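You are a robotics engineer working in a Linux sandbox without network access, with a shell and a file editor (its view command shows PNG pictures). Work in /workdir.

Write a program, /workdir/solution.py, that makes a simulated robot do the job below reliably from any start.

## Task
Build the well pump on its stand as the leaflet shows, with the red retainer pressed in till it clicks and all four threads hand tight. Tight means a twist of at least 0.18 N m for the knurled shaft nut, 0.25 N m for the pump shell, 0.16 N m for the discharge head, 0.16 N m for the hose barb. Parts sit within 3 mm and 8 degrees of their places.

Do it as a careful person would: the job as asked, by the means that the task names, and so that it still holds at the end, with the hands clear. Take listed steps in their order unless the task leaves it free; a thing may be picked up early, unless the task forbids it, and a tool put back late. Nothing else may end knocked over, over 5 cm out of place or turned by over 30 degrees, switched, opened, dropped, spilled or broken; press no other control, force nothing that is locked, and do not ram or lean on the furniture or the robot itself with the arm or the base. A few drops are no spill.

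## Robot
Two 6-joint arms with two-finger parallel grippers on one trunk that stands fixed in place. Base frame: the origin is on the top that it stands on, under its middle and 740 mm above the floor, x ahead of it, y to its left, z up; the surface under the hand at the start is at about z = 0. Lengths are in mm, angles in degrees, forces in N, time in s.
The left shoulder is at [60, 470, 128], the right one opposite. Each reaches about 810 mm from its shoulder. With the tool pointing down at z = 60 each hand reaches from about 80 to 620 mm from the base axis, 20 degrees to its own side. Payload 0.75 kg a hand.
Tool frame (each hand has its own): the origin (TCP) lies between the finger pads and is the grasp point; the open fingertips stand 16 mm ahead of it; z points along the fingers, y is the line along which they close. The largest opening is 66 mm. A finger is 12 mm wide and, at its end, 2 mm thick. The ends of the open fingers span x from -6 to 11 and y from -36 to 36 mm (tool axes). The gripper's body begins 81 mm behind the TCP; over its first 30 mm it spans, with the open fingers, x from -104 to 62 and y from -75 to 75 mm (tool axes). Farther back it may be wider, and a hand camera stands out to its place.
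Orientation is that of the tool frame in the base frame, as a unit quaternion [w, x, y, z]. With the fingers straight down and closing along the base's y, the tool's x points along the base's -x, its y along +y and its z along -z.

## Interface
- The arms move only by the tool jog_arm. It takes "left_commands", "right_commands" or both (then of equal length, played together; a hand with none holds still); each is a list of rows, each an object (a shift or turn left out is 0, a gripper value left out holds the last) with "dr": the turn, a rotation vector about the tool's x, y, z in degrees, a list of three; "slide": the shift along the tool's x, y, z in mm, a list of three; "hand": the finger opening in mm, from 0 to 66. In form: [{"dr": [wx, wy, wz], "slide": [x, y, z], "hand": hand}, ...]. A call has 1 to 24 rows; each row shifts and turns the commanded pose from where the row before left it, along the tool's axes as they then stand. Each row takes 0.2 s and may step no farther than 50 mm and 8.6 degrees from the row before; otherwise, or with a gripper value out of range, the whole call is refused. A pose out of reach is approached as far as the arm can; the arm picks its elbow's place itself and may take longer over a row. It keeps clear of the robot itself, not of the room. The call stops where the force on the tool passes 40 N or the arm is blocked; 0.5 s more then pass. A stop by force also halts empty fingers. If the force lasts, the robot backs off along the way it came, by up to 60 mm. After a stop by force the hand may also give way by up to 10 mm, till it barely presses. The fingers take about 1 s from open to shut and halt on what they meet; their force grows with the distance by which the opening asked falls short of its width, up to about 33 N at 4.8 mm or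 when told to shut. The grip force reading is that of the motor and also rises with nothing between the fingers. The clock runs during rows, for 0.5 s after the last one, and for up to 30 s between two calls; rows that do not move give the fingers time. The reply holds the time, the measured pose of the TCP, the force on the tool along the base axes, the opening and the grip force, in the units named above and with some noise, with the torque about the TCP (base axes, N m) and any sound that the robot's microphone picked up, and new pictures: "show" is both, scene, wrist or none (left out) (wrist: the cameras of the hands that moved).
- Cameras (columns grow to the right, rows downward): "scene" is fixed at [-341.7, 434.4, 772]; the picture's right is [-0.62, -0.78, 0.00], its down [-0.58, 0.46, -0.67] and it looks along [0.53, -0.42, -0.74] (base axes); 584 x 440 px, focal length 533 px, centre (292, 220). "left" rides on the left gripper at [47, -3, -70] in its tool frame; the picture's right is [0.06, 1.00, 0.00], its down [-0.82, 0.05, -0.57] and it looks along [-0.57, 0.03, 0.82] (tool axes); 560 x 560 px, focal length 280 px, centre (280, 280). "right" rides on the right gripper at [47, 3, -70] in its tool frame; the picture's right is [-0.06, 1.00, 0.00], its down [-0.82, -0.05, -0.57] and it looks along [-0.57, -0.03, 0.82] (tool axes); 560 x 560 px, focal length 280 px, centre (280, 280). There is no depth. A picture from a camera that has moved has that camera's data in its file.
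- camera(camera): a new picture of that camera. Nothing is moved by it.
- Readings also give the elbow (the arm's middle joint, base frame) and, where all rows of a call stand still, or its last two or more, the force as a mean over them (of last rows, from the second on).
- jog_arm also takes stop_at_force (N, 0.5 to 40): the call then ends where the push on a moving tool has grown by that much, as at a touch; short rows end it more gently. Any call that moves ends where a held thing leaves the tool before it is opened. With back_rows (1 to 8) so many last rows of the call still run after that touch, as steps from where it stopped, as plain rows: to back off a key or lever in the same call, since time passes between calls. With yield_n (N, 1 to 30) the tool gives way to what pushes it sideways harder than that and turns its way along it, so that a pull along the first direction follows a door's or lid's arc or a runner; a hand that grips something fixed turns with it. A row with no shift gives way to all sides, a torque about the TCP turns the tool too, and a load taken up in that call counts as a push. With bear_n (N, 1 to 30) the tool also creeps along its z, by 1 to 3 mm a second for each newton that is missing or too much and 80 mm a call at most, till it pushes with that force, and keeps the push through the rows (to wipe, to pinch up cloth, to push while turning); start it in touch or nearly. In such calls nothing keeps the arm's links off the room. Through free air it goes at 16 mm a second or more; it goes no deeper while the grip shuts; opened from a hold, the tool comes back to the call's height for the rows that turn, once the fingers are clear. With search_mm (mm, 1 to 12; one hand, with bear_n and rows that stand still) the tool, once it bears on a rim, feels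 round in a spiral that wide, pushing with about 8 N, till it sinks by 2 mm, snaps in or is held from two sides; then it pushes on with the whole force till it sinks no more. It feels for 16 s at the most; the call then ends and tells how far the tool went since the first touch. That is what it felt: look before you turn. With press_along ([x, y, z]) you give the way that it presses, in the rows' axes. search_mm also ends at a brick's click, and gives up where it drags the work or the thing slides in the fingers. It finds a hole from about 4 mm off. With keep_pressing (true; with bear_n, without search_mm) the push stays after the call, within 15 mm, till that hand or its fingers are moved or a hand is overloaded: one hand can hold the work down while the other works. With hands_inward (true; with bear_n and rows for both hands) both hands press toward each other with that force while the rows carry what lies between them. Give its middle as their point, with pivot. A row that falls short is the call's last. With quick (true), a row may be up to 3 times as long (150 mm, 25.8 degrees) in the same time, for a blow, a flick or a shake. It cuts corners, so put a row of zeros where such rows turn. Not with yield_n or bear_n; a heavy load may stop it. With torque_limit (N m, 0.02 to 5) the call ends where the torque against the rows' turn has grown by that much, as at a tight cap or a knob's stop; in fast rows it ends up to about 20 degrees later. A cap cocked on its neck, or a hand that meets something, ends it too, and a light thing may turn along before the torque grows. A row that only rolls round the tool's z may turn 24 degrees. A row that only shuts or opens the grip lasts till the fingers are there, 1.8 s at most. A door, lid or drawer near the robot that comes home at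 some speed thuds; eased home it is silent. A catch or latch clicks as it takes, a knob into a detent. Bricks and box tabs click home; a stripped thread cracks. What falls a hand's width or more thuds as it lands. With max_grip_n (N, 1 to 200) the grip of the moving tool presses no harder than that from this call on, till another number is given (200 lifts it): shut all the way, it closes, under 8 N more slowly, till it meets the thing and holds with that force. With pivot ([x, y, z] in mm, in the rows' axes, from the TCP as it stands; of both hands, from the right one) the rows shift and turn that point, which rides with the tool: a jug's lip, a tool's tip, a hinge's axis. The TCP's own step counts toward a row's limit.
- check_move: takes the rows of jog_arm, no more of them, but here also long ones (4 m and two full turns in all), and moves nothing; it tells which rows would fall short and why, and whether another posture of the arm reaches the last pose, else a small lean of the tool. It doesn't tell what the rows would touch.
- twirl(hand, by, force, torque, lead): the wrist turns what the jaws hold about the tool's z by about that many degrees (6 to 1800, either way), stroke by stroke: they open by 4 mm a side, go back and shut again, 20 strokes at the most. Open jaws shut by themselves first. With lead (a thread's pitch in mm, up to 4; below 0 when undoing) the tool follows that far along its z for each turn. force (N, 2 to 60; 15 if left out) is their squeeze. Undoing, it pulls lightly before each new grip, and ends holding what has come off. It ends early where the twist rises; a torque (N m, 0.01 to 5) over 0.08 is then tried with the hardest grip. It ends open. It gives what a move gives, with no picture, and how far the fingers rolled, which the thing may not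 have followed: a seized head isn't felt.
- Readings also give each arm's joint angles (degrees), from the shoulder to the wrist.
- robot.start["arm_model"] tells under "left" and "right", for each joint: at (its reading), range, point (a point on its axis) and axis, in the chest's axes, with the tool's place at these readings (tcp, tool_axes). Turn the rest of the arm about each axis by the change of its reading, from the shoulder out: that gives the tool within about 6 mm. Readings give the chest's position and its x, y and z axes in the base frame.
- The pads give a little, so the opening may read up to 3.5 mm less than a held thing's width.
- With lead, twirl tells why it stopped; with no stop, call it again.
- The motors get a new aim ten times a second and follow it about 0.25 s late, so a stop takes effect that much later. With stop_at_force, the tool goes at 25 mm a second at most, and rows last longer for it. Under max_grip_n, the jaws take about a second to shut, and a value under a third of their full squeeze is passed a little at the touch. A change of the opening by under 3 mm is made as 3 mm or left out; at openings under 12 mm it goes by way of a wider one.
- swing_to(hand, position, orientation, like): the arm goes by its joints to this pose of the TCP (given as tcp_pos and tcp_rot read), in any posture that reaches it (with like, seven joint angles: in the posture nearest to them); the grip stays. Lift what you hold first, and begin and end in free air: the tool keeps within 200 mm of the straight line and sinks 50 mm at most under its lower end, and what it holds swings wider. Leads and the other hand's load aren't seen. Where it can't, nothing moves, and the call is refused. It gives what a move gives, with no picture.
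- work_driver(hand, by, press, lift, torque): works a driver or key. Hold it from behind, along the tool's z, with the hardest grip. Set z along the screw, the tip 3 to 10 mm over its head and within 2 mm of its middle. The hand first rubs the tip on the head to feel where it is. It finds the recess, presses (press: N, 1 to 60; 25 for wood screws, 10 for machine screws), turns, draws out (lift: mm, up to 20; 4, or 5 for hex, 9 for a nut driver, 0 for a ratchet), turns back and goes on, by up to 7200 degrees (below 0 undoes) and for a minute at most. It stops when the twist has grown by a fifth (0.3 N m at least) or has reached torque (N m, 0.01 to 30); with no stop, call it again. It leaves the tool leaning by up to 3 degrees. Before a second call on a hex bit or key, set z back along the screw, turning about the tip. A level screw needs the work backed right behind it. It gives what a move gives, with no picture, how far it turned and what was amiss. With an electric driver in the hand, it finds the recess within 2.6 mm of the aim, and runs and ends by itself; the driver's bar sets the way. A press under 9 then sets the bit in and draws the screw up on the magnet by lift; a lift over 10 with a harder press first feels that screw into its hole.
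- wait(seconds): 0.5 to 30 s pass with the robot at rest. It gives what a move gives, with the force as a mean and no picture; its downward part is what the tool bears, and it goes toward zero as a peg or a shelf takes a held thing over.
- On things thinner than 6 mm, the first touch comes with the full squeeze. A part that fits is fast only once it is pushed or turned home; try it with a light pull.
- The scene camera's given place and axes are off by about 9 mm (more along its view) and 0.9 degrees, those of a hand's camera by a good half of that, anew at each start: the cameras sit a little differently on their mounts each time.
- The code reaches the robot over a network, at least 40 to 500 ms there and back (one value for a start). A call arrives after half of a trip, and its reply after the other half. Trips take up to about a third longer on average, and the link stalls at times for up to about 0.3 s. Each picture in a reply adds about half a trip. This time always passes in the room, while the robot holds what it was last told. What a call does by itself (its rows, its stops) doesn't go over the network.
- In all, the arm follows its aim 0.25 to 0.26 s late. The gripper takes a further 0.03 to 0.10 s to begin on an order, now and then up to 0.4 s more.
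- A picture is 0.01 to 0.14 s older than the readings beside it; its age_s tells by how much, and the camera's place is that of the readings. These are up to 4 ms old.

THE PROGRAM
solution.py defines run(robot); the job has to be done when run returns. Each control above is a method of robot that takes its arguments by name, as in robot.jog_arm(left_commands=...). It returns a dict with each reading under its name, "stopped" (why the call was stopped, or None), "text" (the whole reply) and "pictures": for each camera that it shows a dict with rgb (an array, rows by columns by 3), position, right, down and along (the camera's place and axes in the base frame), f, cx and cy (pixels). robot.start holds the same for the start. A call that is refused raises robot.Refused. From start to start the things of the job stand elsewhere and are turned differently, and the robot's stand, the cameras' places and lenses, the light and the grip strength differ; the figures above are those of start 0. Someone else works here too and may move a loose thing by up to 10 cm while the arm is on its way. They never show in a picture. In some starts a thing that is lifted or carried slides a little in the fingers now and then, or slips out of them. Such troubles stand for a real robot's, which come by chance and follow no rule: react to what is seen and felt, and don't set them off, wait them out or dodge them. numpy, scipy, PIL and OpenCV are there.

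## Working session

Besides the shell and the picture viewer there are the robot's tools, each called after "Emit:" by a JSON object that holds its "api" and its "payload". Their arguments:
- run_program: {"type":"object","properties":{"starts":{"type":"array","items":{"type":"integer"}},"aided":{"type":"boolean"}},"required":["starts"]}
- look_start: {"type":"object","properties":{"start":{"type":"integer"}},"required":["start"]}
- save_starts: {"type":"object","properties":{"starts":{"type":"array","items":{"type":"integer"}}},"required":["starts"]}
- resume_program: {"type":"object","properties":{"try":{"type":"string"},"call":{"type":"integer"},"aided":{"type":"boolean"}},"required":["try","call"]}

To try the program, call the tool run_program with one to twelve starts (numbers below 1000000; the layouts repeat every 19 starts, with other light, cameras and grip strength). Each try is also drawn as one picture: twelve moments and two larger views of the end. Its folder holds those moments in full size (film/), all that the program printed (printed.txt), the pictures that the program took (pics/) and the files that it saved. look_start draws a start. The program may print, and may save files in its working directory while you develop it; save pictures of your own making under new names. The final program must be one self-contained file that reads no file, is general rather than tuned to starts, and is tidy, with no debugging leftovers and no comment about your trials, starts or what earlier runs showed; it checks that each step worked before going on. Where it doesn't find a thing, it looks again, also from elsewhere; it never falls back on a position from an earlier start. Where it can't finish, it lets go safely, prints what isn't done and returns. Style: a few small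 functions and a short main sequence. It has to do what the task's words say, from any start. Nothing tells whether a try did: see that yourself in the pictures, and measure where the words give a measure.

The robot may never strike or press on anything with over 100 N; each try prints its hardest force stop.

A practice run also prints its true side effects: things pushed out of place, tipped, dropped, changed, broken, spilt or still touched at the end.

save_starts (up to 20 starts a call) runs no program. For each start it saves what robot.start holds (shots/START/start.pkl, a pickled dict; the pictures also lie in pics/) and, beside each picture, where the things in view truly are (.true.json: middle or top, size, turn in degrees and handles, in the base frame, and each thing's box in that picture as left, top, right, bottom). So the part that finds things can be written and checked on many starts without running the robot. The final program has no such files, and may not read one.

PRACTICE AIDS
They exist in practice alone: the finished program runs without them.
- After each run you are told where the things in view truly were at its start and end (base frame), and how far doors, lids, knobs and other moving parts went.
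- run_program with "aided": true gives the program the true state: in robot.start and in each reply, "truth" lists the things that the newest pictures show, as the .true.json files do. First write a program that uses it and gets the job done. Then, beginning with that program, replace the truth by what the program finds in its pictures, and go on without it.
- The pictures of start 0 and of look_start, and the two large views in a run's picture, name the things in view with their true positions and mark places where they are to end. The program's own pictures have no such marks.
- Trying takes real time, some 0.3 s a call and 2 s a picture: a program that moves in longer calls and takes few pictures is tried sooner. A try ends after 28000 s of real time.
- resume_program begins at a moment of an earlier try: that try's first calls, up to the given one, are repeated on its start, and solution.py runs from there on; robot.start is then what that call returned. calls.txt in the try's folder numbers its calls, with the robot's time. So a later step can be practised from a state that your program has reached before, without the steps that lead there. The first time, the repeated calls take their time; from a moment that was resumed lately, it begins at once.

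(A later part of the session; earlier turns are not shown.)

```bash
cd /workdir; cat src/f_find.py src/g_plan.py
```

```text
# ---------------------------------------------------------------- finding things

CELL = 2.0
TABLE = np.mgrid[-110:520:CELL, -540:540:CELL, 0:1][..., 0].transpose(1, 2, 0)
FOUND, STILL_THERE = 0.42, 0.33    # the share of its edges that a thing has to show: anywhere, and at its known place


def shows(T, support):
    """Whether a loose part that is expected at T shows enough of its edges. One that lies shows fewer."""
    return support > (STILL_THERE + 0.03 if 45 < tilt_of(T) < 150 else FOUND)


def colours_at(views, points):
    """Each view's colours at the points, and how much it counts there: most from above."""
    colours, weights = [], []
    for view in views:
        pixels, sight = view.project(points), view.eye - points
        colours.append(sample(view.colour, pixels))
        weights.append(sample(view.clear, pixels) * np.maximum(sight[..., 2] / length(sight) - 0.45, 0) ** 2)
    return np.array(colours), np.array(weights)


def table_colour(views):
    colours, weights = colours_at(views, TABLE[35:195:4, 90:-90:4])
    return np.median(colours[weights > 0.02], axis=0)


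def likeness(colours, colour):
    """Above 0 where colours, taken against the table's, are nearer to this colour than to the table's."""
    scale = np.array([0.5, 1, 1])
    nearer = length(colours * scale) - 1.3 * length((colours - colour) * scale)
    return np.clip(nearer / length(colour * scale), -0.3, 1)


def laid(shape, tilt):
    """The pose of a shape that is tilted about y and touches the table, with its middle over the origin."""
    hull = apply(turn(Y * tilt), shape.hull)
    return shift(-np.r_[hull[:, :2].mean(0), hull[:, 2].min()]) @ turn(Y * tilt)


def likely_places(kind, views, table, taken, count, lying=False):
    """The places on the table, outside the taken circles, at which the colours are most like a part of this kind."""
    (inner, outer, height), shape = kind.top, kind.shape
    grid, turns = np.dstack(np.mgrid[-50:51, -50:51]) * CELL, [turn(Z * yaw) for yaw in range(0, 180, 15)]
    if lying:
        height = 1.5 * shape.radius
        outside = [(abs(grid @ T[:2, :2]) - (shape.height / 2, 0.8 * shape.radius)).max(-1) for T in turns]
    else:
        outside = [np.where(length(grid) < inner, 1, length(grid) - outer)]
    colours, weights = colours_at(views, TABLE + Z * (height + 6))
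    like = (likeness(colours - table, kind.colour) * weights).sum(0) / (weights.sum(0) + 0.02)
    masks = [(far <= 0, abs(far - 11) < 5) for far in outside]
    score = np.array([cv2.filter2D(like, -1, 1.3 * on / on.sum() - around / around.sum()) for on, around in masks])
    for place, reach in taken:
        score[:, length(TABLE[..., :2] - place[:2]) < reach + 0.5 * outer] = -1
    for _ in range(count):
        way, row, column = np.unravel_index(score.argmax(), score.shape)
        if score.max() > 0.25:
            yield shift(TABLE[row, column] + 6 * Z) @ turns[way]
        score[:, length(TABLE - TABLE[row, column]) < outer + 12] = -1


def even_spots(arm, views):
    """Spots where the arm can set a part down, the evenest and handiest first."""
    colours, weights = colours_at(views, TABLE + 4 * Z)
    mosaic = ((colours - arm.table) * weights[..., None]).sum(0) / (weights.sum(0)[..., None] + 1e-6)
    change = length(np.dstack(np.gradient(cv2.GaussianBlur(mosaic, (0, 0), 1.5), axis=(0, 1))))
    rough = cv2.dilate(change + (weights.sum(0) < 0.03), cv2.getStructuringElement(cv2.MORPH_ELLIPSE, (33, 33)))
    spots, rough = TABLE[::8, ::8].reshape(-1, 3), rough[::8, ::8].ravel()
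    spots = spots[np.argsort(100 * rough + length(spots - (200, 210 * arm.sign, 0)) / 50)]
    within = (abs(spots - (170, 220 * arm.sign, 0)) < (170, 230, 1)).all(1) & (length(spots - arm.foot) > BERTH + 15)
    return spots[within][:300]


def best_views(views, point, count=5):
    """The views that show a point unhidden and from nearest."""
    shown = [view for view in views if sample(view.clear, view.project(point + circle(12, 0, 8))[None]).mean() > 0.7]
    return sorted(shown, key=lambda view: length(view.eye - point))[:count]


def locate_standing(kind, place, views):
    """Fits a part that stands or leans on either end about at a place. Returns its pose and the share of edges found."""
    shape, views, fits = kind.shape, best_views(views, apply(place, Z * kind.top[2])), []
    for tilt in (0,) if kind in TUBES else (0, 180):
        for lean, count in ((0, 500), (28, 6000)):
            T = search(shape, place @ laid(shape, tilt), views, [6, 6, 5, lean, lean, 0], count=count)
            fits.append(refine(shape, T, views, [2, 2, 2, lean / 4, lean / 4, 0]))
    return max(fits, key=lambda fit: fit[1] + 0.03 * (tilt_of(fit[0]) < 0.1) + 0.06 * (tilt_of(fit[0]) < 90))


def locate_lying(kind, place, views):
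    """Fits a part that lies in any direction about at a place. Returns its pose and the share of its edges found."""
    shape, views = kind.shape, best_views(views, apply(place, Z * kind.shape.radius))

    def fit(T, count):
        T = search(shape, T, views, [6, 6, 5 + shape.height / 8, 15, 10, 0], count=count)
        return refine(shape, T, views, [2, 2, 2, 4, 3, 0])

    rough = [fit(place @ turn(Z * yaw) @ laid(shape, tilt), 1000)
             for tilt in ((90,) if kind in TUBES else (90, 110, 130)) for yaw in range(0, 360, 30)]
    best = sorted(rough, key=lambda each: -each[1])[:3]
    return max(best + [fit(T, 4000) for T, _ in best], key=lambda each: each[1])


def end_for_end(kind, T):
    return T @ shift(Z * kind.shape.height) @ turn(X * 180)


def label_seen(T, views):
    """How much of the shell's teal label the views show at its upper end, less what they show at the lower one."""
    rings = np.array([circle(28, z, 90) for z in (*range(100, 140, 4), *range(20, 60, 4))])
    points, outward, seen = apply(T, rings), (rings * (1, 1, 0)) @ T[:3, :3].T, 0
    for view in views:
        shown = (sample(view.clear, view.project(points)) > 0.9) & (((view.eye - points) * outward).sum(-1) > 0)
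        if shown.any():
            colours = sample(view.colour, view.project(points))
            _, red, green = (colours - np.median(colours[shown], axis=0)).transpose(2, 0, 1)
            teal = shown & (red < -0.3) & (green - red > 0.3)
            seen += teal[:10].sum() - teal[10:].sum()
    dbg('label', seen)  #DBG
    return seen


def turned_to_socket(T, views):
    """An impeller's pose, turned so that its x axis points at a corner of its hexagonal hole."""
    socket, views = Wire(polygon(hexagon(12.1, 20), 10)), best_views(views, apply(T, 20 * Z)) or views
    poses = [T @ turn(Z * angle) for angle in range(0, 60, 10)]
    return max((refine(socket, each, views, [0.3, 0.3, 0.1, 0.1, 0.1, 5]) for each in poses), key=lambda fit: fit[1])[0]


def oriented(kind, T, views):
    """A part's pose with what its round outline does not tell: the shell's upper end, the turn of an impeller."""
    if kind is SHELL and label_seen(T, views) < -8:
        return end_for_end(kind, T)
    return turned_to_socket(T, views) if kind is IMPELLER else T


def locate_stand(shape, place, views):
    """Fits the stand about at a place. Returns its pose and the share of its edges found."""
    views = best_views(views, place + 40 * Z, 6)
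    plate = Wire(polygon(PLATE, 30))
    poses = [search(plate, shift(place) @ turn(Z * yaw), views, [15, 15, 2, 0, 0, 15], count=3000)
             for yaw in (0, 30, 60)]
    T = max((refine(plate, each, views, [2, 2, 1, 0, 0, 2]) for each in poses), key=lambda fit: fit[1])[0]

    def lettering(side):
        colours, weights = colours_at(views, apply(side, np.mgrid[42:53, -28:29, 10:11][..., 0].T))
        weights = weights * (colours[..., 1] < 0.15)    # not the brass
        white = (colours[..., :2].sum(-1) * weights).sum((1, 2)) / (weights.sum((1, 2)) + 1e-9)
        return np.percentile(white[weights.sum((1, 2)) > 0.2 * weights.sum((1, 2)).max()], 30)

    sides = [T @ turn(Z * angle) for angle in range(0, 360, 90)]
    return refine(shape, max(sides, key=lettering), views, [2, 2, 2, 0.5, 0.5, 1])


def leaflet_surface(points):
    """Points all over the leaflet, which is the plane behind the parts that holds most of the given points."""
    points = points[(abs(points - (420, 0, 205)) < (190, 400, 195)).all(1)]
    a, b, c = points[CHANCE.integers(len(points), size=(3, 300))]
    normals = np.cross(b - a, c - a)
    near = abs(points @ normals.T - (a * normals).sum(1)) < 4 * length(normals)
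    points = points[near[:, near.sum(0).argmax()]]
    plane = np.linalg.lstsq(np.c_[np.ones(len(points)), points[:, 1:]], points[:, 0], rcond=None)[0]
    low, high = np.percentile(points[:, 1], [0.5, 99.5])
    y, z = (grid.ravel() for grid in np.mgrid[low - 30:high + 30:22j, 0:280:15j])
    return np.c_[plane[0] + plane[1] * y + plane[2] * z, y, z]


# ---------------------------------------------------------------- room to move

GRIPPER = np.array([[[-30, -80, -115], [30, 80, -76]], [[25, -14, -125], [62, 14, -68]],
                    [[-110, -32, -150], [-30, 32, -84]], [[-42, -45, -240], [42, 45, -115]]])    # boxes, tool frame
GRIPPER_CORNERS = np.array([[box[i, 0], box[j, 1], box[k, 2]] for box in GRIPPER for i, j, k in np.ndindex(2, 2, 2)])
WALL = 498    # the left elbow meets a wall beyond this y


def robot_surface(arms):
    """Points all over the trunk and the feet of the arms."""
    foot = [circle(r, z, 24) for r, z in ((50, 8), (50, 28), (50, 47), (45, 68), (33, 88), (33, 108))]
    neck = [circle(24, z, 10) - X * 0.3 * (z - 110) for z in range(125, 480, 20)]
    bases = [circle(r, z, 30) + arm.foot
             for arm in arms for r, z in ((98, 15), (70, 45), (65, 75), (60, 110), (55, 145))]
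    return np.vstack(foot + neck + bases)


def slack(arm, angles):
    """How many degrees a posture is from a joint's end, the wrist's dead point, full stretch and the wall."""
    elbow = arm.chain(angles)[0]
    return min(168 - abs(angles[[0, 3, 5]]).max(), 75 - angles[1], angles[2] - 14, 158 - angles[2],
               angles[4] - 14, 120 - angles[4], (WALL - elbow[1, 3]) / 5)


def room(arm, angles, opening, points, load=None):
    """How far the arm and its load keep from the points and the table, beyond what each of its parts needs."""
    _, wrist, T = arm.chain(angles)
    local = apply(inverse(T), points)
    local = local[length(local + 80 * Z) < 260]
    body = np.maximum(GRIPPER[:, 0] - local[:, None], local[:, None] - GRIPPER[:, 1]).max(2)
    back, aside = 15.5 - local[:, 2], abs(local[:, 1]) - opening / 2
    fingers = np.max([abs(local[:, 0] - 3) - 5 - 0.3 * back, -aside, aside - 2 - 0.42 * back, -back, back - 92], axis=0)
    forearm = apply(inverse(wrist), points)
    forearm[:, 2] -= np.clip(forearm[:, 2], -arm.links[1], 0)
    gaps = [body.min(initial=99) - 6, fingers.min(initial=99) - 2, length(forearm).min() - 48,
            apply(T, GRIPPER_CORNERS)[:, 2].min() - 16]
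    if load:
        shape, held = load.kind.shape, apply(inverse(load.pose), local)
        outside = [length(held[:, :2]) - shape.radius, -held[:, 2], held[:, 2] - shape.height]
        gaps.append(np.max(outside, axis=0).min(initial=99))
    return min(gaps)


def route(arm, goal, points):
    """A way from where the arm is to a posture, clear of the points: the direct one, or one by way of others."""
    start = arm.posture
    tips = np.vstack([PADS + 5 * Z] + ([arm.load.hull()] if arm.load else []))

    def clear(angles):
        T = arm.forward(angles)
        return min(room(arm, angles, arm.width, points, arm.load), apply(T, tips)[:, 2].min() - 8,
                   length(T[:3, 3] - arm.foot) - BERTH + 15)

    ends = [(arm.forward(angles), clear(angles)) for angles in (start, goal)]
    least = min(slack(arm, start), slack(arm, goal), 0) - 0.5

    def passable(angles, margin):
        away = [length(gap(end, arm.forward(angles))) for end, _ in ends]
        needed = min(margin, *(there - 2 + margin / 150 * far for (_, there), far in zip(ends, away)))
        return slack(arm, angles) >= least and clear(angles) >= needed

    for margin in (22, 15, 9):
        for attempt in range(250):
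            stops = [start]
            for share in np.sort(CHANCE.uniform(-0.1, 1.1, min(attempt, 1 + attempt % 2)).clip(0, 1)):
                step = np.r_[CHANCE.normal(0, 0.4, 2), CHANCE.uniform(0, 1), CHANCE.normal(0, 0.06, 3)]
                between = arm.forward(start + share * (goal - start))
                stops.append(arm.solve(nudged(between, step * min(40 + 4 * attempt, 260))))
            legs = list(zip(stops, stops[1:] + [goal]))
            if all(passable(angles, margin) for angles in stops[1:]):
                if all(passable(angles, margin) for a, b in legs for angles in arm.sweep(b, a, fine=2)):
                    if attempt > 100 or margin < 22: dbg('route', margin, attempt)  #DBG
                    return [angles for a, b in legs for angles in arm.sweep(b, a) + [b]][:-1]
    raise Trouble('there is no free way for the %s arm' % arm.side)


def awkwardness(arm, poses, opening, points, load=None):
    """What it costs to stand in each of these poses; infinite where the arm cannot."""
    cost = 0
    for T in poses:
        angles = arm.solve(T)
        free = slack(arm, angles)
        space = room(arm, angles, opening, points, load) if free > 0 else -1
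        if space < 0:
            return np.inf
        cost = max(cost, 12 / (2 + space) + 20 / (3 + free) + (abs(angles[3]) + abs(angles[5])) / 200)
    return cost
```

```bash
cd /workdir; cat src/h_bench.py
```

```text
# ---------------------------------------------------------------- the bench

# Views over the left half of the table (x, y, z, yaw, pitch); the right arm takes them mirrored.
TOUR = np.array([(200, 240, 250, 0, -10), (60, 185, 240, 0, -10), (110, 180, 222, -60, 0), (130, 180, 222, -135, -5),
                 (170, 130, 215, -115, 35), (190, 110, 215, -75, 20), (200, 120, 215, -35, 35), (220, 160, 215, 10, 10),
                 (180, 70, 225, -75, 35), (170, 230, 240, -45, -15)])
ELSEWHERE = np.array([(260, 250, 235, -100, -15), (230, 300, 235, -30, -12), (60, 220, 235, -110, -15)])
PARKED = (200, 260, 250, -30, -12)


def viewpoint(arm, x, y, z, yaw, pitch):
    return tool([x, y * arm.sign, z], yaw * arm.sign, pitch)


def on_pump(arm, height, angle=0.0):
    return arm.stand @ shift(Z * height) @ turn(Z * angle)


def on_axis(arm, T):
    return length((inverse(arm.stand) @ T)[:2, 3]) < 15


def sits(arm, step, T, highest):
    """Whether a step's part at T stands straight on the pump, no higher than that. Small parts measure less well."""
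    T, play = inverse(arm.stand) @ T, 2 if step.kind.shape.radius > 19 else 3.5
    return length(T[:2, 3]) < 2 * play and step.seat - play - 1 < T[2, 3] < highest + play and tilt_of(T) < 3 * play


class Bench:
    """What is known of the table: the loose parts, the stand, what is built on it, and the fixed things."""

    def __init__(self, robot):
        self.arms = [Arm(robot, 'right'), Arm(robot, 'left')]
        self.busy = self.arms[-1]    # the other arm is out of the way
        self.parts, self.done, self.pump = [], [], pump_shape([])
        self.mishaps = 0    # in the step at hand
        self.fixed = robot_surface(self.arms)

    @property
    def todo(self):
        return LEAFLET[len(self.done):]

    def missing(self):
        """The kinds of the parts that are still needed and whose places are not known."""
        return list((Counter(step.kind for step in self.todo) - Counter(part.kind for part in self.parts)).elements())

    def on_pump(self):
        """The part that is on the pump but not yet done with, in a list."""
        return [part for part in self.parts if on_axis(self.busy, part.pose)][-1:]

    def neighbours(self, part):
        """The loose parts that may be in the way of fingers that take this one, the nearest first."""
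        gaps = {other: length(other.hull()[:, None] - part.hull()).min() for other in self.parts if other is not part}
        return sorted((other for other in gaps if gaps[other] < 50), key=gaps.get)

    def placed(self, step):
        """Whether the step's part has got down the pump as far as it goes without a turn or a click."""
        return any(sits(self.busy, step, part.pose, step.rest) for part in self.on_pump())

    def nearer_arm(self):
        """The arm that reaches the top of the pump more easily."""
        return min(self.arms, key=lambda arm: length(arm.stand[:3, 3] - arm.shoulder) + 20 * (arm is not self.busy))

    def move_stand(self, arm, T):
        """Notes that an arm has seen the stand at T. For the other arm it has slid and turned by as much."""
        slide = gap(arm.stand, T) * (1, 1, 0, 0, 0, 1)
        for each in self.arms:
            each.stand = T if each is arm else nudged(each.stand, slide)

    def finish(self, step):
        self.parts.remove(*self.on_pump())
        self.done.append(step)
        self.pump = pump_shape(self.done)
        if step.thread:
            look_at_stand(self, self.busy, [self.busy.look()])

    def ranked(self, options):
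        """Options in the order of their costs; after mishaps, those that are nearly as good get their turn."""
        return sorted(options, key=lambda option: option[0] + CHANCE.normal(0, 0.7 * self.mishaps))

    def obstacles(self, arm, without=None):
        """Points on everything that this arm has to keep clear of."""
        plate = np.mgrid[-60:61:20, -60:61:20, 10:11].reshape(3, -1).T
        return np.vstack([self.fixed, apply(arm.stand, np.vstack([self.pump.hull, plate]))]
                         + [part.hull() for part in self.parts if part is not without])

    def taken(self, arm):
        """The circles on the table where no further part can be."""
        return ([(np.zeros(3), 52), (arm.stand[:3, 3], 30)] + [(each.foot, 125) for each in self.arms]
                + [(foot + 100 * X, 90) for foot in self.fixed if foot[0] > 250 and foot[2] == 0]    # behind the leaflet
                + [(apply(part.pose, Z * z), part.kind.shape.radius) for part in self.parts
                   for z in np.arange(10, part.kind.shape.height, 30)])

    def travel(self, arm, T, **options):
        if arm is not self.busy:
            self.park()
            self.busy = arm
        arm.follow(route(arm, arm.solve(T), self.obstacles(arm)), **options)

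    def park(self):
        self.travel(self.busy, viewpoint(self.busy, *PARKED))

    def shape_on_axis(self, step):
        """The shape of a step's part, as far as the pump lets it be seen."""
        cores = [profile - (0, step.rest) for profile in self.pump.profiles]
        return Shape(step.kind.shape.profiles, cores=cores)


def find_stand(bench, arm, views):
    """Looks for the stand anywhere on the table. Tells whether it was found."""
    for place in likely_places(STAND, views, arm.table, [], 3):
        T, support = locate_stand(bench.pump, place[:3, 3] * (1, 1, 0), views)
        dbg('stand', T[:3, 3], yaw_of(T[:, 0]), support)  #DBG
        if support > FOUND:
            arm.stand = T
            return True
    return False


def look_at_stand(bench, arm, views):
    """Measures anew where the stand is, since it shifts a little as it is worked on. Tells whether it was seen."""
    close, wide = (refine(bench.pump, T, views, [2, 2, 0, 0.5, 0.5, 1])
                   for T in (arm.stand, search(bench.pump, arm.stand, views, [6, 6, 0, 0, 0, 8], count=800)))
    T, support = wide if wide[1] > close[1] + 0.02 else close
    dbg('stand', gap(arm.stand, T)[[0, 1, 5]], support, tilt_of(T))  #DBG
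    if support > STILL_THERE:
        bench.move_stand(arm, T)
    return support > STILL_THERE


def find_parts(bench, arm, views, kinds):
    """Adds the missing parts of these kinds that the views show, standing or else lying."""
    for kind in (kind for kind in PLAINEST_FIRST if kind in kinds):
        for lying in (False, True):
            count = bench.missing().count(kind)
            for place in likely_places(kind, views, arm.table, bench.taken(arm), count + 6, lying) if count else ():
                T, support = (locate_lying if lying else locate_standing)(kind, place, views)
                dbg('found' if support > FOUND else 'not', kind.name, T[:3, 3], tilt_of(T), support)  #DBG
                if support > FOUND:
                    bench.parts.append(Part(kind, oriented(kind, T, views)))
                if kind not in bench.missing():
                    break


def find_on_axis(bench, arm, views):
    """Adds the next part if it has come to rest on the pump, where it is most likely in its place."""
    step = bench.todo[0]
    shape, views = bench.shape_on_axis(step), best_views(views, on_pump(arm, step.rest)[:3, 3])
    heights = [step.rest, *np.arange(step.seat, max(step.gates) + 9, 10)]
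    fits = [measure(shape, on_pump(arm, z), views, 6, 15) for z in heights]
    fits = [(support + 0.05 * sits(arm, step, T, step.rest), T) for T, support in fits
            if (inverse(arm.stand) @ T)[2, 3] > step.seat - 3]
    support, T = max(fits, key=lambda fit: fit[0], default=(0, None))
    if fits: dbg('on axis', (inverse(arm.stand) @ T)[:3, 3], tilt_of(T), support)  #DBG
    if support > FOUND + 0.02:
        bench.parts.append(Part(step.kind, oriented(step.kind, T, views)))


def own_kinds(arm):
    return [step.kind for step in LEAFLET if step.kind.side == arm.side]


def survey(bench, arm):
    """The arm looks over its half of the table, calibrates itself, and finds the stand and the parts there."""
    shots = []
    for aside in (0, 1, -1):
        for place in TOUR + aside * np.array([8, 0, 5, -8, 0]):
            arm.follow(arm.sweep(arm.solve(viewpoint(arm, *place))), look=True)
            shots = shots[-15:] + [arm.shot()]
        matches = feature_matches([picture for _, _, picture in shots])
        if calibrate(arm, shots, matches) and find_heading(arm, shots):
            views = [View(arm, *shot) for shot in shots]
            arm.table = table_colour(views)
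            if find_stand(bench, arm, views):
                arm.spots = even_spots(arm, views)
                bench.fixed = np.vstack([bench.fixed, leaflet_surface(triangulated(views, matches))])
                return find_parts(bench, arm, views, own_kinds(arm))
    raise Trouble('the %s arm has not found its bearings' % arm.side)


def take_stock(bench):
    """Finds everything on the table; an arm that has missed a part looks again from elsewhere."""
    for arm in bench.arms:
        arm.go(shift([-20, 0, 25]) @ arm.pose, viewpoint(arm, *PARKED))
    for arm in bench.arms:
        survey(bench, arm)
    for arm in bench.arms:
        if set(bench.missing()) & set(own_kinds(arm)):
            look_around(bench, arm)


def look_around(bench, arm):
    """Looks over the arm's half of the table again, from other places, and finds the things there anew."""
    views = []
    for place in np.vstack([TOUR[:-1], ELSEWHERE]):
        T = viewpoint(arm, *place + CHANCE.uniform(-1, 1, 5) * (20, 20, 0, 15, 5) + (0, 0, 10, 0, 0))
        if awkwardness(arm, [T], FULL_OPEN + 20, bench.obstacles(arm)) < 5:
            bench.travel(arm, T, hand=FULL_OPEN, look=True)
            views.append(arm.look())
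    if not look_at_stand(bench, arm, best_views(views, on_pump(arm, 60)[:3, 3])):
        if not find_stand(bench, arm, views):
            raise Trouble('the stand is not to be seen')
        for each in bench.arms:
            each.stand = arm.stand
    arm.spots = even_spots(arm, views)
    for part in list(bench.parts):
        near = best_views(views, apply(part.pose, Z * part.kind.top[2]))
        if on_axis(arm, part.pose):
            bench.parts.remove(part)
        elif part.pose[1, 3] * arm.sign > -40 and len(near) > 1:
            part.pose, support = measure(part.kind.shape, part.pose, near, 4, 5)
            if not shows(part.pose, support):
                dbg('gone', part.kind.name, part.pose[:3, 3], support)  #DBG
                bench.parts.remove(part)
            part.pose = oriented(part.kind, part.pose, views)
    find_parts(bench, arm, views, own_kinds(arm) + [bench.todo[0].kind])
    if bench.todo[0].kind in bench.missing():
        find_on_axis(bench, arm, views)
```

```bash
cd /workdir; cat src/i_hand.py
```

```text
# ---------------------------------------------------------------- taking and setting down

HOVER = 45.0    # how far over a part the hand looks at it
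LYING = (90, -90)    # the tilts of a part on its side
LIGHT, FIRM = 7.0, 27.0    # the push for what slides on, and for what is a tight fit


def opening_for(thing):
    return min(thing.waist[0] + 15, FULL_OPEN)


def grip_at(height, yaw, pitch):
    """The tool's pose in the frame of the part that it holds."""
    return tool(Z * height, yaw, pitch) @ shift(-PADS)


def hover(T):
    """The tool's pose from which its open fingers come down round a part."""
    up = Z - T[:3, 1] * T[2, 1]
    return shift(HOVER * up / length(up)) @ T


def over(arm, place, height):
    """The tool's pose when what it holds is that high over a place."""
    return shift(arm.stand[:3, 2] * height) @ place @ inverse(arm.load.pose)


def height_over(arm, place):
    return (arm.pose @ arm.load.pose - place)[:3, 3] @ arm.stand[:3, 2]


def holds(arm):
    return arm.load is not None and -6 < arm.width - arm.load.waist[0] < 3


def grips_on(bench, part, pitches):
    """The ways to take a part: the cost, the arm, the yaw and the pitch."""
    rest_of_it = part.hull()[abs(part.kind.shape.hull[:, 2] - part.waist[1]) > 25]
    is_widest = part.waist[0] > 1.8 * part.kind.shape.radius    # else the fingers cannot get past its foot
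    for arm in bench.arms:
        points = np.vstack([bench.obstacles(arm, part), rest_of_it])
        for pitch in (pitch for pitch in pitches if abs(pitch) <= 90 or is_widest):
            for yaw in range(0, 360, 10):
                T = part.pose @ grip_at(part.waist[1], yaw, pitch)
                if abs(T[2, 1]) < 0.42 and T[2, 2] < -0.4:
                    cost = awkwardness(arm, [T, hover(T)], opening_for(part), points) + 15 * abs(T[2, 1])
                    if cost < np.inf:
                        yield cost + 3 * (arm.side != part.kind.side), arm, yaw, pitch


def look_at(bench, arm, part, views):
    """Measures a part anew, with one more picture."""
    views.append(arm.look())
    shape = bench.shape_on_axis(bench.todo[0]) if on_axis(arm, part.pose) else part.kind.shape
    T, support = measure(shape, part.pose, views, 8, 8)
    dbg('look', part.kind.name, gap(part.pose, T), support)  #DBG
    if not shows(part.pose, support):
        bench.parts.remove(part)
        raise Trouble('the %s is not where it was' % part.kind.name)
    part.pose = T


def pick(bench, arm, part, grip):
    """Grips a part, and lifts it unless it sits on the pump."""
    kind, views, arm.heard = part.kind, [], ''
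    dbg('pick', arm.side, kind.name, part.pose[:3, 3], tilt_of(part.pose), 'pitch', 180 - tilt_of(grip))  #DBG
    bench.travel(arm, hover(part.pose @ grip), hand=opening_for(part), look=True)
    look_at(bench, arm, part, views)
    arm.go(hover(part.pose @ grip), part.pose @ grip, step=12, look=True)
    look_at(bench, arm, part, views)
    arm.trim(part.pose @ grip, PADS, (1.8, 1.8, 1.8))
    if kind is IMPELLER:
        T = turned_to_socket(part.pose, views)
        dbg('socket', wrap(turn_of(inverse(T) @ part.pose)[2], 60))  #DBG
        part.pose = T @ turn(Z * 60 * round(turn_of(inverse(T) @ part.pose)[2] / 60))
    arm.grip(0)
    dbg('gripped', arm.width, gap(arm.pose, part.pose @ grip))  #DBG
    arm.load = Part(kind, inverse(arm.pose) @ part.pose, part.waist)
    arm.load.pose[1, 3] -= apply(arm.load.pose, apply(grip, PADS))[1]
    bench.parts.remove(part)
    if not holds(arm):
        raise Trouble('the fingers missed the %s' % kind.name)
    if not on_axis(arm, part.pose):
        arm.go(hover(arm.pose), step=15)


def look_at_load(arm):
    """Measures the part in the fingers anew. Returns the view with that part left out."""
    view, load = arm.look(), arm.load
    if not holds(arm):
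        raise Trouble('the %s has slipped out of the fingers' % load.kind.name)
    T, support = measure(load.kind.shape, view.tool @ load.pose, [view], 9, 20)
    dbg('load', gap(load.pose, inverse(view.tool) @ T), support, arm.width)  #DBG
    if support < 0.9 * STILL_THERE:
        raise Trouble('the %s has slid in the fingers' % load.kind.name)
    load.pose = inverse(view.tool) @ T
    view.cover(apply(T, load.kind.shape.hull))
    return view


def press(arm, place, lowest, seat=-np.inf, tight=-np.inf):
    """Brings the held part down over a place, as far as the lowest height or till it stays. Returns its height.

    Short of its seat the push grows with what the part lags behind: up to a light one, or a firm one below tight.
    """
    force, height = 0.0, height_over(arm, place)
    while height > lowest + 1 and not arm.clicked:
        most, give = FIRM if height < tight else LIGHT, arm.give(arm.angles)[1]
        aim = max(height - np.clip((LIGHT + 2) * give, 5, 9), lowest)
        force = np.clip(force, 0, max(most + 2 - (height - aim) / give, 0))
        went_on = arm.feel(over(arm, place, aim), force)
        before, height = height, height_over(arm, place)
        force += (height - aim) / give
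        dbg('press', (inverse(place) @ arm.pose @ arm.load.pose)[:3, 3], gap(over(arm, place, height), arm.pose)[3:], force, arm.reply.get(arm.side + '_mean force'))  #DBG
        if went_on and force > 4 and arm.pressure < 2:    # it lags behind without touching anything
            arm.learn_command()
            force = 0.0
        elif not went_on or (before - height < 1 and (force > most or height < seat + 0.8)):
            break
    return height


def draw_back(arm):
    """Draws the open fingers back, as far as the arm can."""
    ways = [arm.pose @ shift(-Z * back) for back in (35, 25, 15, 5)]
    arm.go(next((T for T in ways if slack(arm, arm.solve(T)) > -4), ways[-1]), step=10, look=True)


def withdraw(arm, opening):
    arm.settle(5)
    arm.load = None
    arm.grip(opening)
    draw_back(arm)


def release(bench, arm, shape, *places):
    """Lets go, and measures where the part has come to rest: where it was held or at one of the places."""
    kind, places = arm.load.kind, (arm.pose @ arm.load.pose,) + places
    withdraw(arm, opening_for(arm.load))
    views = [arm.look()]
    T, support = max((measure(shape, place, views, 8, 15) for place in places), key=lambda fit: fit[1])
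    dbg('released', kind.name, gap(places[-1], T), support)  #DBG
    if support < FOUND:
        raise Trouble('the %s has not stayed where it was put' % kind.name)
    bench.parts.append(Part(kind, T))


def resting_place(bench, arm, load, tilts):
    """Where a held part can be set down with room round it, at the first of these tilts that the grip allows."""
    shape, points = load.kind.shape, bench.obstacles(arm)
    low = points[points[:, 2] < 120, :2]
    square = turn(Z * (90 - yaw_of(load.pose[1, :3])))    # turns the fingers' closing line to y
    for tilt in tilts:
        reach = length(apply(laid(shape, tilt), shape.hull)[:, :2]).max() + 32
        free = [(k / 10, spot) for k, spot in enumerate(arm.spots) if length(low - spot[:2]).min() > reach]
        for _, spot in bench.ranked(free)[:30]:
            places = [shift(spot) @ turn(Z * yaw) @ laid(shape, tilt) @ square for yaw in range(0, 360, 15)]
            costs = [awkwardness(arm, [shift(Z * z) @ place @ inverse(load.pose) for z in (0, HOVER)],
                                 opening_for(load), points) for place in places]
            cost, place = bench.ranked(zip(costs, places))[0]
            if cost < 6 and arm.reaches(shift(-8 * Z) @ place @ inverse(load.pose)):
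                return place
    return None


def standing_tilts(kind):
    """The tilts from which a part that is let go comes to stand on its foot."""
    steepest = np.degrees(np.arctan2(1.4 * kind.shape.hull[0, 0], kind.shape.height))
    return tuple(tilt for tilt in (0, 15, -15, 30, -30, 45, -45) if abs(tilt) < steepest)


def set_down(bench, arm):
    """Sets the held part down on a free spot of the table, standing if the grip allows it."""
    kind = arm.load.kind
    place = resting_place(bench, arm, arm.load, standing_tilts(kind) + LYING)
    if place is None:
        raise Trouble('there is no place to set the %s down' % kind.name)
    dbg('set down', place[:3, 3], tilt_of(place))  #DBG
    bench.travel(arm, over(arm, place, HOVER), look=True)
    with suppress(Trouble):
        look_at_load(arm)
    arm.go(over(arm, place, 25), step=8)
    press(arm, place, -8)
    corners = apply(arm.pose, arm.load.hull())
    release(bench, arm, kind.shape, shift(np.r_[place[:2, 3], corners[:, 2].min()]))


def rearrange(bench, parts):
    """Takes one of the parts in any grip, and sets it down where it is easier to take. Tells whether one could be."""
    kind, pitches = parts[0].kind, range(-140, 141, 10)
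    options = bench.ranked((cost + abs(pitch) / 20, part, arm, yaw, pitch) for part in parts
                           for cost, arm, yaw, pitch in grips_on(bench, part, pitches))

    @cache
    def can_be_set_down(arm, waist, pitch, tilts):
        return resting_place(bench, arm, Part(kind, inverse(grip_at(waist[1], 0, pitch)), waist), tilts) is not None

    for tilts in ((0,), standing_tilts(kind), LYING):
        for _, part, arm, yaw, pitch in options:
            grip = grip_at(part.waist[1], yaw, pitch)
            if can_be_set_down(arm, part.waist, pitch, tilts) and arm.reaches(part.pose @ grip):
                pick(bench, arm, part, grip)
                look_at_load(arm)
                set_down(bench, arm)
                return True
    return False
```

```bash
cd /workdir; cat src/j_build.py src/z_dev.py build.py
```

```text
# ---------------------------------------------------------------- building

# Where a part that did not go on is tried next: shifts along x and y, and a turn.
TRIALS = [(0, 0, 0), (0, 0, 0), (1.2, 0, 5), (-1.2, 0, -5), (0, 1.2, 10), (0, -1.2, -10),
          (1.6, 1.6, 16), (-1.6, -1.6, -16), (1.6, -1.6, 24), (-1.6, 1.6, -24)]
STROKE = 320.0    # how far the hand turns a thread in one grip
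ROLL_FRICTION = 0.16    # the most that the wrist's own friction adds to a twist's reading


def fitting(bench, arm, step, held):
    """The best way to bring a held part down the pump: the cost, its turn about the axis, the height to let go at."""
    points, best = bench.obstacles(arm, *bench.on_pump()), (np.inf, 0, step.rest)
    for angle in range(0, 360, step.symmetry):
        top = on_pump(arm, bench.pump.height + 12, angle) @ inverse(held)
        above, roll = awkwardness(arm, [top], opening_for(step.kind), points), abs(arm.solve(top)[3]) / 15
        for drop in range(0, step.drop + 1, 5):
            if above + roll + drop / 2 < best[0]:
                poses = [on_pump(arm, step.rest + drop + z, angle) @ inverse(held) for z in (-2, 25)]
                cost = max(above, awkwardness(arm, poses, opening_for(step.kind), points)) + roll + drop / 2
                best = min(best, (cost, angle, step.rest + drop))
    return best


def fetch(bench, step):
    """Takes a part for the step in a grip with which it can be fitted. Returns the arm that holds it."""
    waist = step.kind.waist

    @cache
    def afterwards(arm, yaw, pitch):
        return fitting(bench, arm, step, inverse(grip_at(waist[1], yaw, pitch)))[0] + pitch / 20 + 10 * (pitch > 55)

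    for _ in range(4):
        parts = bench.on_pump() or [part for part in bench.parts if part.kind is step.kind]
        if not parts:
            raise Trouble('no %s is to be seen' % step.kind.name)
        options = [(cost + afterwards(arm, yaw % step.symmetry, pitch), part, arm, grip_at(waist[1], yaw, pitch))
                   for part in parts if part.waist == waist
                   for cost, arm, yaw, pitch in grips_on(bench, part, (0, 10, 20, 30, 38, 45, 52, 60, 70))]
        for cost, part, arm, grip in bench.ranked(options):
            if cost < (np.inf if bench.on_pump() else 30) and arm.reaches(part.pose @ grip):
                dbg('fetch', cost)  #DBG
                pick(bench, arm, part, grip)
                return arm
        if not (rearrange(bench, parts) or any(rearrange(bench, [other]) for other in bench.neighbours(parts[0]))):
            bench.parts.remove(parts[0])    # to be looked for anew
            break
        if step.kind is SHELL:    # its label may have been hidden as it lay
            look_around(bench, bench.busy)
    raise Trouble('the %s cannot be gripped as it has to be' % step.kind.name)


def look_at_work(bench, arm):
    """Measures the held part, and the pump unless the shell hides it. Returns False if the pump is not at its place."""
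    view = look_at_load(arm)
    return arm.load.kind is SHELL or look_at_stand(bench, arm, [view])


def in_tight_fit(arm, step):
    """Whether the held part is so far into its tight fit that a pull on it would drag the stand."""
    return height_over(arm, arm.stand) < step.tight - 4


def backs_off(arm, axis):
    """Lifts the held part a little, too weakly to lift the pump with it. Tells whether it came free."""
    arm.settle()
    start = height_over(arm, axis)
    for lift in (6.5, 9.5, 12):
        arm.feel(over(arm, axis, start + lift))
        dbg('back', height_over(arm, axis) - start, arm.reply.get(arm.side + '_mean force'))  #DBG
        if height_over(arm, axis) > start + 5:
            return True
    arm.settle()
    return False


def lower(arm, step, axis, gates, end):
    """Brings the held part down an axis, setting it right over each gate. Tells whether it got to the end."""
    for gate in sorted(gates, reverse=True):
        if press(arm, axis, gate + 12) > gate + 14:
            return False
        if height_over(arm, axis) > gate + 3:
            arm.go(over(arm, axis, gate + 6), step=5)
            height = np.clip(height_over(arm, axis), gate + 4, gate + 8)
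            arm.trim(over(arm, axis, height), arm.load.pose[:3, 3], (0.8, 0.8, 3))
    height = press(arm, axis, end - 6 * (end == step.rest), step.rest, step.tight)
    return height < step.rest + step.drop + (2.5 if step.thread else 1.8)


def line_up(bench, arm, step):
    """Brings the held part over the pump, turned as suits the arm. Returns that turn and the height to let go at."""
    angle = None
    for _ in range(3):
        before, (cost, angle, end) = angle, fitting(bench, arm, step, arm.load.pose)
        dbg('fitting', cost, angle, end, arm.solve(over(arm, on_pump(arm, 0, angle), end)))  #DBG
        if cost == np.inf:
            raise Trouble('the %s sits badly in the fingers' % step.kind.name)
        if before is not None and abs(wrap(angle - before)) <= 10:
            break
        bench.travel(arm, over(arm, on_pump(arm, 0, angle), bench.pump.height + 12), look=True)
        if not look_at_work(bench, arm):
            raise Trouble('the stand is not where it was')
    return angle, end


def fit(bench, arm, step):
    """Brings the held part down the pump to its rest, and lets go. Where it catches, it is lifted and tried anew."""
    if on_axis(arm, arm.pose @ arm.load.pose):
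        now = turn_of(inverse(arm.stand) @ arm.pose @ arm.load.pose)[2]
        angle, end = now - wrap(now, step.symmetry), step.rest
        if not in_tight_fit(arm, step):
            backs_off(arm, on_pump(arm, 0, angle))
    else:
        angle, end = line_up(bench, arm, step)
    gates, freed, stuck = list(step.gates), 0, 0
    while freed < len(TRIALS) and stuck < 3:
        x, y, twist = TRIALS[freed]
        axis = shift([x, y, 0]) @ on_pump(arm, 0, angle + twist * (step.kind is IMPELLER))
        if lower(arm, step, axis, gates, end) or in_tight_fit(arm, step):
            return release(bench, arm, bench.shape_on_axis(step), on_pump(arm, step.rest, angle))
        caught = height_over(arm, axis)
        dbg('CAUGHT', caught, end)  #DBG
        if caught > step.tight and min(abs(caught - gate) for gate in gates) > 12:
            gates.append(caught)
        if backs_off(arm, axis):
            freed += 1
        else:
            stuck += 1
        look_at_work(bench, arm)
        if tilt_of(arm.pose @ arm.load.pose) > 12 or slack(arm, arm.solve(over(arm, axis, caught))) < -5:
            raise Trouble('the %s has turned in the fingers' % step.kind.name)
    raise Trouble('the %s does not go on' % step.kind.name)


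def click_in(bench, step):
    """Presses the retainer home with the fingertips, one on either side of the poppet's stem."""
    if bench.busy.clicked:
        return
    arm, held = bench.nearer_arm(), inverse(grip_at(step.kind.shape.height + 4.5, 0, 0))
    axis = on_pump(arm, 0, fitting(bench, arm, step, held)[1])
    above = shift(15 * Z) @ axis @ shift(Z * step.rest) @ inverse(held)
    bench.travel(arm, above, hand=22)
    arm.trim(above, PADS, (1.5, 1.5, 5))
    arm.load = Part(step.kind, held)
    press(arm, axis, step.seat - 9, tight=step.rest + 3)
    arm.load = None
    arm.go(shift(20 * Z) @ above, step=10)
    arm.grip(opening_for(step.kind))
    if not arm.clicked:
        raise Trouble('the retainer has not clicked')


def round_part(arm, step, height, roll=0.0, centre=0.0):
    """The tool's pose upright round a part at this height, with the last joint at roll and the axis at x = centre."""
    T = arm.stand @ tool(Z * (max(height, step.seat) + step.kind.waist[1] + PADS[2]), 0)
    return T @ turn(Z * (roll - arm.solve(T)[5])) @ shift(-X * centre)


def get_ready(arm, step, height, roll, centre=0.0):
    arm.roll(roll - arm.angles[5])
    arm.trim(round_part(arm, step, height, roll, centre), PADS * Z, (1.3, 1.3, 2.5))


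def look_at_thread(bench, arm, step, height):
    """Measures the part on its thread, which also tells how far the stand has slid. Returns its height."""
    (part,) = bench.on_pump()
    part.pose, support = measure(bench.shape_on_axis(step), on_pump(arm, max(height, step.seat)), [arm.look()], 8, 8)
    dbg('on thread', (inverse(arm.stand) @ part.pose)[:3, 3], tilt_of(part.pose), support)  #DBG
    if support < STILL_THERE:
        raise Trouble('the %s is not on its thread' % step.kind.name)
    height = (inverse(arm.stand) @ part.pose)[2, 3]
    bench.move_stand(arm, shift((part.pose - on_pump(arm, height))[:3, 3] * (1, 1, 0)) @ arm.stand)
    return height


def stroke(arm, step, height):
    """Turns the part by most of a turn in a light grip. Tells whether it ran freely all the way."""
    get_ready(arm, step, height, -STROKE / 2)
    arm.grip(0, force=15 if step.kind is NUT else 10)
    ran = arm.roll(STROKE, step.thread[0] * STROKE / 360, torque_limit=0.12)
    dbg('stroke', apply(inverse(arm.stand) @ arm.pose, PADS * Z), arm.angles[5], arm.width, arm.twist)  #DBG
    if not ran:
        arm.settle()
    arm.grip(opening_for(step.kind))
    return ran


def tighten(arm, step):
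    """Turns the part on in small steps in a hard grip. Tells whether its twist got well over the one asked for."""
    wanted, twists, held = step.thread[1], [0], 0
    get_ready(arm, step, step.seat, -40, PADS[0])
    arm.grip(0)
    arm.settle(5)   # pressed down, the stand does not turn along
    while held < 2.3 * wanted and len(twists) < 17:
        arm.roll(3.0 if step.kind is NUT else 1.5)
        twists.append(arm.twist)
        held = max(held, min(twists[-2:]))
        dbg('twist', arm.angles[5], arm.twist, arm.width)  #DBG
    arm.settle(3)
    arm.grip(opening_for(step.kind))
    print('The %s took a twist of %.2f N m.' % (step.kind.name, held))
    return held > wanted + ROLL_FRICTION


def screw(bench, step):
    """Turns the part that rests on its thread down to its seat, stroke by stroke, and tightens it."""
    (part,), (pitch, _), arm = bench.on_pump(), step.thread, bench.nearer_arm()
    height = (inverse(bench.busy.stand) @ part.pose)[2, 3]
    bench.travel(arm, round_part(arm, step, height + 12), hand=opening_for(step.kind), look=True)
    height = look_at_thread(bench, arm, step, height)
    arm.go(round_part(arm, step, height), step=4)
    for _ in range(14):
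        ran = stroke(arm, step, height)
        height -= ran * pitch * STROKE / 360
        if not ran or height < step.seat - 2 * pitch:
            get_ready(arm, step, height, -40, PADS[0])
            height = look_at_thread(bench, arm, step, height)
            if sits(arm, step, part.pose, step.seat) and tighten(arm, step):
                return draw_back(arm)
    raise Trouble('the %s does not get tight' % step.kind.name)


def free_hand(bench):
    """Leaves the hand empty and clear of things: a held part is set down, unless it sits fast on the pump."""
    arm = bench.busy
    if not holds(arm):
        return withdraw(arm, min(max(arm.width, 25) + 15, FULL_OPEN))
    T = arm.pose @ arm.load.pose
    if on_axis(arm, T) and height_over(arm, arm.stand) < bench.pump.height + 5:
        rise = bench.pump.height + 12 - height_over(arm, arm.stand)
        if in_tight_fit(arm, bench.todo[0]) or not backs_off(arm, T):
            return release(bench, arm, bench.shape_on_axis(bench.todo[0]))
        arm.go(over(arm, T, rise), step=8)
    set_down(bench, arm)


def recover(bench, step):
    """After a mishap: frees the hand and looks for the parts again, on the other side too if need be."""
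    free_hand(bench)
    for arm in sorted(bench.arms, key=lambda arm: arm is not bench.busy):
        look_around(bench, arm)
        if step.kind not in bench.missing():
            break


def install(bench, step):
    """Does one step of the leaflet and checks it; after a mishap it is begun anew."""
    for mishaps in range(9):
        bench.mishaps = mishaps
        try:
            if mishaps:
                recover(bench, step)
            if not bench.placed(step):
                fit(bench, fetch(bench, step), step)
            if not bench.placed(step):
                raise Trouble('the %s is not home' % step.kind.name)
            if step.kind is RETAINER:
                click_in(bench, step)
            if step.thread:
                screw(bench, step)
            return bench.finish(step)
        except Trouble as trouble:
            dbg('TROUBLE', trouble)  #DBG
            print('Trying again:', trouble)
    raise Trouble('the %s could not be fitted' % step.kind.name)


def give_up(bench, trouble):
    """Tells what is not done, lets go of what is held, and takes the hand out of the way."""
    dbg('GAVE UP', trouble)  #DBG
    print('Stopped, as %s. Not done: %s.' % (trouble, ', '.join(step.kind.name for step in bench.todo) or 'parking'))
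    with suppress(Trouble):
        free_hand(bench)
    with suppress(Trouble):
        bench.park()


def run(robot):
    bench = Bench(robot)
    try:
        take_stock(bench)
        for step in LEAFLET:
            checkpoint(bench)  #DBG
            install(bench, step)
        bench.park()
        print('The pump is built.')
    except Trouble as trouble:
        give_up(bench, trouble)

import pickle, traceback, time
np.set_printoptions(precision=2, suppress=True, linewidth=220)
class Log:
    def __init__(s, robot):
        s._r = robot; s.start = robot.start; s.Refused = robot.Refused; s.calls = [('start', {}, robot.start)]
    def __getattr__(s, n):
        f = getattr(s._r, n)
        def g(**k):
            r = f(**k); s.calls.append((n, k, r)); return r
        return g
_LOG = {'robot': None, 'lines': [], 'data': []}
def dbg(*a):
    r = _LOG['robot']
    head = '' if r is None else '%d %.0fs ' % (len(r.calls) - 1, next(c[2]['time'] for c in r.calls[::-1] if 'time' in c[2]))
    line = head + ' '.join(('%.2f' % x if isinstance(x, (float, np.floating)) else ' '.join(str(x).split())) for x in a)
    if r is None:
        if _LOG.get('echo', True): print(line)
    else: _LOG['lines'].append(line)
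def keep(*a):
    r = _LOG['robot']
    if r is not None: _LOG['data'].append((len(r.calls) - 1,) + a)
def logged(main):
    def run(robot):
        robot = _LOG['robot'] = Log(robot); _LOG['lines'].clear(); _LOG['data'].clear(); keep('offset', OFFSET)
        try: main(robot)
        except Exception:
            dbg(traceback.format_exc()); print(traceback.format_exc()[-200:])
        finally:
            open('dbg.txt', 'w').write('\n'.join(_LOG['lines']) + '\n')
            pickle.dump(robot.calls, open('log.pkl', 'wb')); pickle.dump(_LOG['data'], open('data.pkl', 'wb'))
    return run
def checkpoint(bench, name=None):
    name = name or 's%d' % len(bench.done)
    kinds = {id(v): k for k, v in globals().items() if isinstance(v, Kind)}
    def arm(a):
        d = {k: v for k, v in vars(a).items() if k not in ('robot', 'reply', 'load')}
        d['load'] = a.load and (kinds[id(a.load.kind)], a.load.pose)
        return d
    state = dict(arms=[arm(a) for a in bench.arms], parts=[(kinds[id(p.kind)], p.pose) for p in bench.parts],
                 done=len(bench.done), busy=bench.arms.index(bench.busy), fixed=bench.fixed)
    keep('state', name, pickle.dumps(state)); dbg('=====', name, bench.todo[0].kind.name if bench.todo else '')
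def restore(robot, blob):
    state, g = pickle.loads(blob), globals()
    if 'built' in state:
        state = dict(arms=[state['right'], state['left']], parts=state['parts'], done=len(state['built']), fixed=state['rest']['fixed'],
                     busy=int(len(state['built']) in range(2, 12)))
        for d in state['arms']: d.update(push=np.zeros(6), heard='', spots=np.array([[x, y * d['sign'], 0.] for x in (130, 190) for y in (260, 200)]))
    bench = object.__new__(Bench); bench.fixed = state['fixed']; bench.arms = []; bench.mishaps = 0
    for d in state['arms']:
        a = object.__new__(Arm); vars(a).update(d); a.robot = robot; a.reply = {}; a.foot = a.shoulder * (1, 1, 0)
        a.load = a.load and Part(g[a.load[0]], a.load[1]); bench.arms.append(a)
    bench.parts = [Part(g[k], T) for k, T in state['parts']]; bench.busy = bench.arms[state['busy']]
    bench.done = LEAFLET[:state['done']]; bench.pump = pump_shape(bench.done)
    return bench
RESUME = None
OFFSET = 0
LAST = 99
_full_run = run
def run(robot):
    if not RESUME and LAST == 99: return _full_run(robot)
    bench = restore(robot, RESUME[1]) if RESUME else Bench(robot)
    if not RESUME: take_stock(bench)
    for step in bench.todo:
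        checkpoint(bench)
        if len(bench.done) >= LAST: return
        install(bench, step)
    checkpoint(bench); bench.park()
"""build.py final | build.py [-x extra.py] [-r RUNDIR checkpoint] [-l LAST]"""
import sys,glob,re,pickle,zlib,base64,os
def source(extra=None,final=False):
    s=''.join(open(f).read() for f in sorted(glob.glob('/workdir/src/[a-y]_*.py')))
    if final: return ''.join(l for l in s.splitlines(True) if not l.rstrip().endswith('#DBG'))
    s+=open('/workdir/src/z_dev.py').read()
    if extra: s+='\n'+open(extra).read()
    return s
if __name__=='__main__':
    A=sys.argv[1:];opt=lambda k,n=1:A[A.index(k)+1:A.index(k)+1+n] if k in A else [None]*n
    s=source(final=True) if 'final' in A else source(opt('-x')[0])+'\nrun = logged(run)\n'
    if '-l' in A: s+='LAST = %s\n'%opt('-l')[0]
    if '-r' in A:
        run,name=opt('-r',2);D=pickle.load(open(run+'/data.pkl','rb'))
        d=[d for d in D if d[1]=='state' and d[2]==name][-1];off=d[0]+sum(x[2] for x in D if x[1]=='offset')+int(opt('-o')[0] or 0)
        s+='import zlib,base64\nOFFSET=%d\nRESUME=(%r,zlib.decompress(base64.b64decode(%r)))\n'%(off,d[2],base64.b64encode(zlib.compress(d[3])))
        print('resume at call',off)
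    compile(s,'solution.py','exec');open('/workdir/solution.py','w').write(s);open('/workdir/lib.py','w').write(source())
```

```bash
cd /workdir; ls runs/046_start68/pics | grep png | tail -30; ls runs/046_start68/.link | wc -l; ls -la runs/046_start68/.link | tail -8; cat mont.py | head -30; ls -la --time-style=full-iso runs/046_start5*/log.pkl runs/046_start6*/log.pkl; dmesg 2>/dev/null | tail -5
```

```text
498_left.png
500_left.png
501_left.png
502_left.png
503_left.png
504_left.png
505_left.png
506_left.png
507_left.png
508_left.png
509_left.png
510_left.png
512_right.png
534_right.png
573_right.png
620_right.png
669_right.png
701_right.png
702_right.png
703_right.png
704_right.png
705_right.png
706_right.png
707_right.png
708_right.png
709_right.png
710_right.png
711_right.png
712_right.png
713_right.png
1315
-rw-r--r-- 1 agent agent   135 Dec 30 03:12 call94
-rw-r--r-- 1 agent agent   540 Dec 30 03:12 call95
-rw-r--r-- 1 agent agent  3456 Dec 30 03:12 call96
-rw-r--r-- 1 agent agent  2674 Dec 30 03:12 call97
-rw-r--r-- 1 agent agent   709 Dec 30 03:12 call98
-rw-r--r-- 1 agent agent   264 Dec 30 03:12 call99
-rw-r--r-- 1 agent agent     6 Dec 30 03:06 pid
-rw-r--r-- 1 agent agent     0 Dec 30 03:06 up
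import sys
from PIL import Image
def mont(files,out,cols=3,scale=1.0,rot=False,crop=None):
    ims=[Image.open(f).convert('RGB') for f in files]
    if crop: ims=[i.crop(crop) for i in ims]
    if rot: ims=[i.rotate(180) for i in ims]
    ims=[i.resize((int(i.width*scale),int(i.height*scale)),Image.LANCZOS) for i in ims]
    w=max(i.width for i in ims);h=max(i.height for i in ims)
    W=Image.new('RGB',(w*cols,h*((len(ims)+cols-1)//cols)))
    for j,im in enumerate(ims): W.paste(im,(w*(j%cols),h*(j//cols)))
    W.save(out)
if __name__=='__main__':
    import argparse
    p=argparse.ArgumentParser();p.add_argument('files',nargs='+');p.add_argument('-o',default='tmp/m.png');p.add_argument('-c',type=int,default=3);p.add_argument('-s',type=float,default=1);p.add_argument('-r',action='store_true');p.add_argument('-x',type=int,nargs=4)
    a=p.parse_args();mont(a.files,a.o,a.c,a.s,a.r,a.x)
-rw-r--r-- 1 agent agent 109721544 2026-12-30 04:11:30.773139944 +0000 runs/046_start57/log.pkl
-rw-r--r-- 1 agent agent 150655266 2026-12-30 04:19:47.057118742 +0000 runs/046_start58/log.pkl
-rw-r--r-- 1 agent agent 155051277 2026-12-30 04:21:10.433115180 +0000 runs/046_start59/log.pkl
-rw-r--r-- 1 agent agent 112465396 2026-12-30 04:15:49.253128901 +0000 runs/046_start60/log.pkl
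-rw-r--r-- 1 agent agent 135546240 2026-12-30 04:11:36.669139692 +0000 runs/046_start61/log.pkl
-rw-r--r-- 1 agent agent 167690403 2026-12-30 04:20:00.937118149 +0000 runs/046_start62/log.pkl
-rw-r--r-- 1 agent agent 141061561 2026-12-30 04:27:07.709099917 +0000 runs/046_start63/log.pkl
-rw-r--r-- 1 agent agent 111706501 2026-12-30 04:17:09.129125489 +0000 runs/046_start64/log.pkl
```

```bash
cd /workdir; P=runs/046_start68/pics; ls $P | grep png | tr '\n' ' ' | tail -c 1400; ./py mont.py -r -c 3 -s 0.8 $P/512_right.png $P/534_right.png $P/573_right.png $P/620_right.png $P/669_right.png $P/701_right.png -o tmp/m.png
```

```text
png 073_left.png 075_left.png 078_left.png 114_left.png 118_left.png 119_left.png 124_left.png 158_left.png 160_left.png 162_left.png 166_left.png 197_left.png 199_left.png 200_left.png 203_left.png 228_left.png 230_left.png 232_left.png 235_left.png 264_left.png 268_left.png 269_left.png 270_left.png 271_left.png 272_left.png 273_left.png 275_left.png 276_left.png 277_left.png 278_left.png 279_left.png 280_left.png 282_left.png 284_left.png 288_left.png 311_left.png 313_left.png 314_left.png 317_left.png 342_left.png 344_left.png 345_left.png 348_left.png 366_left.png 369_left.png 370_left.png 374_left.png 391_left.png 393_left.png 394_left.png 397_left.png 412_left.png 414_left.png 415_left.png 418_left.png 433_left.png 449_left.png 450_left.png 454_left.png 457_left.png 459_left.png 460_left.png 461_left.png 462_left.png 463_left.png 464_left.png 465_left.png 466_left.png 467_left.png 468_left.png 470_left.png 471_left.png 478_left.png 489_left.png 494_left.png 497_left.png 498_left.png 500_left.png 501_left.png 502_left.png 503_left.png 504_left.png 505_left.png 506_left.png 507_left.png 508_left.png 509_left.png 510_left.png 512_right.png 534_right.png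 573_right.png 620_right.png 669_right.png 701_right.png 702_right.png 703_right.png 704_right.png 705_right.png 706_right.png 707_right.png 708_right.png 709_right.png 710_right.png 711_right.png 712_right.png 713_right.png 
```

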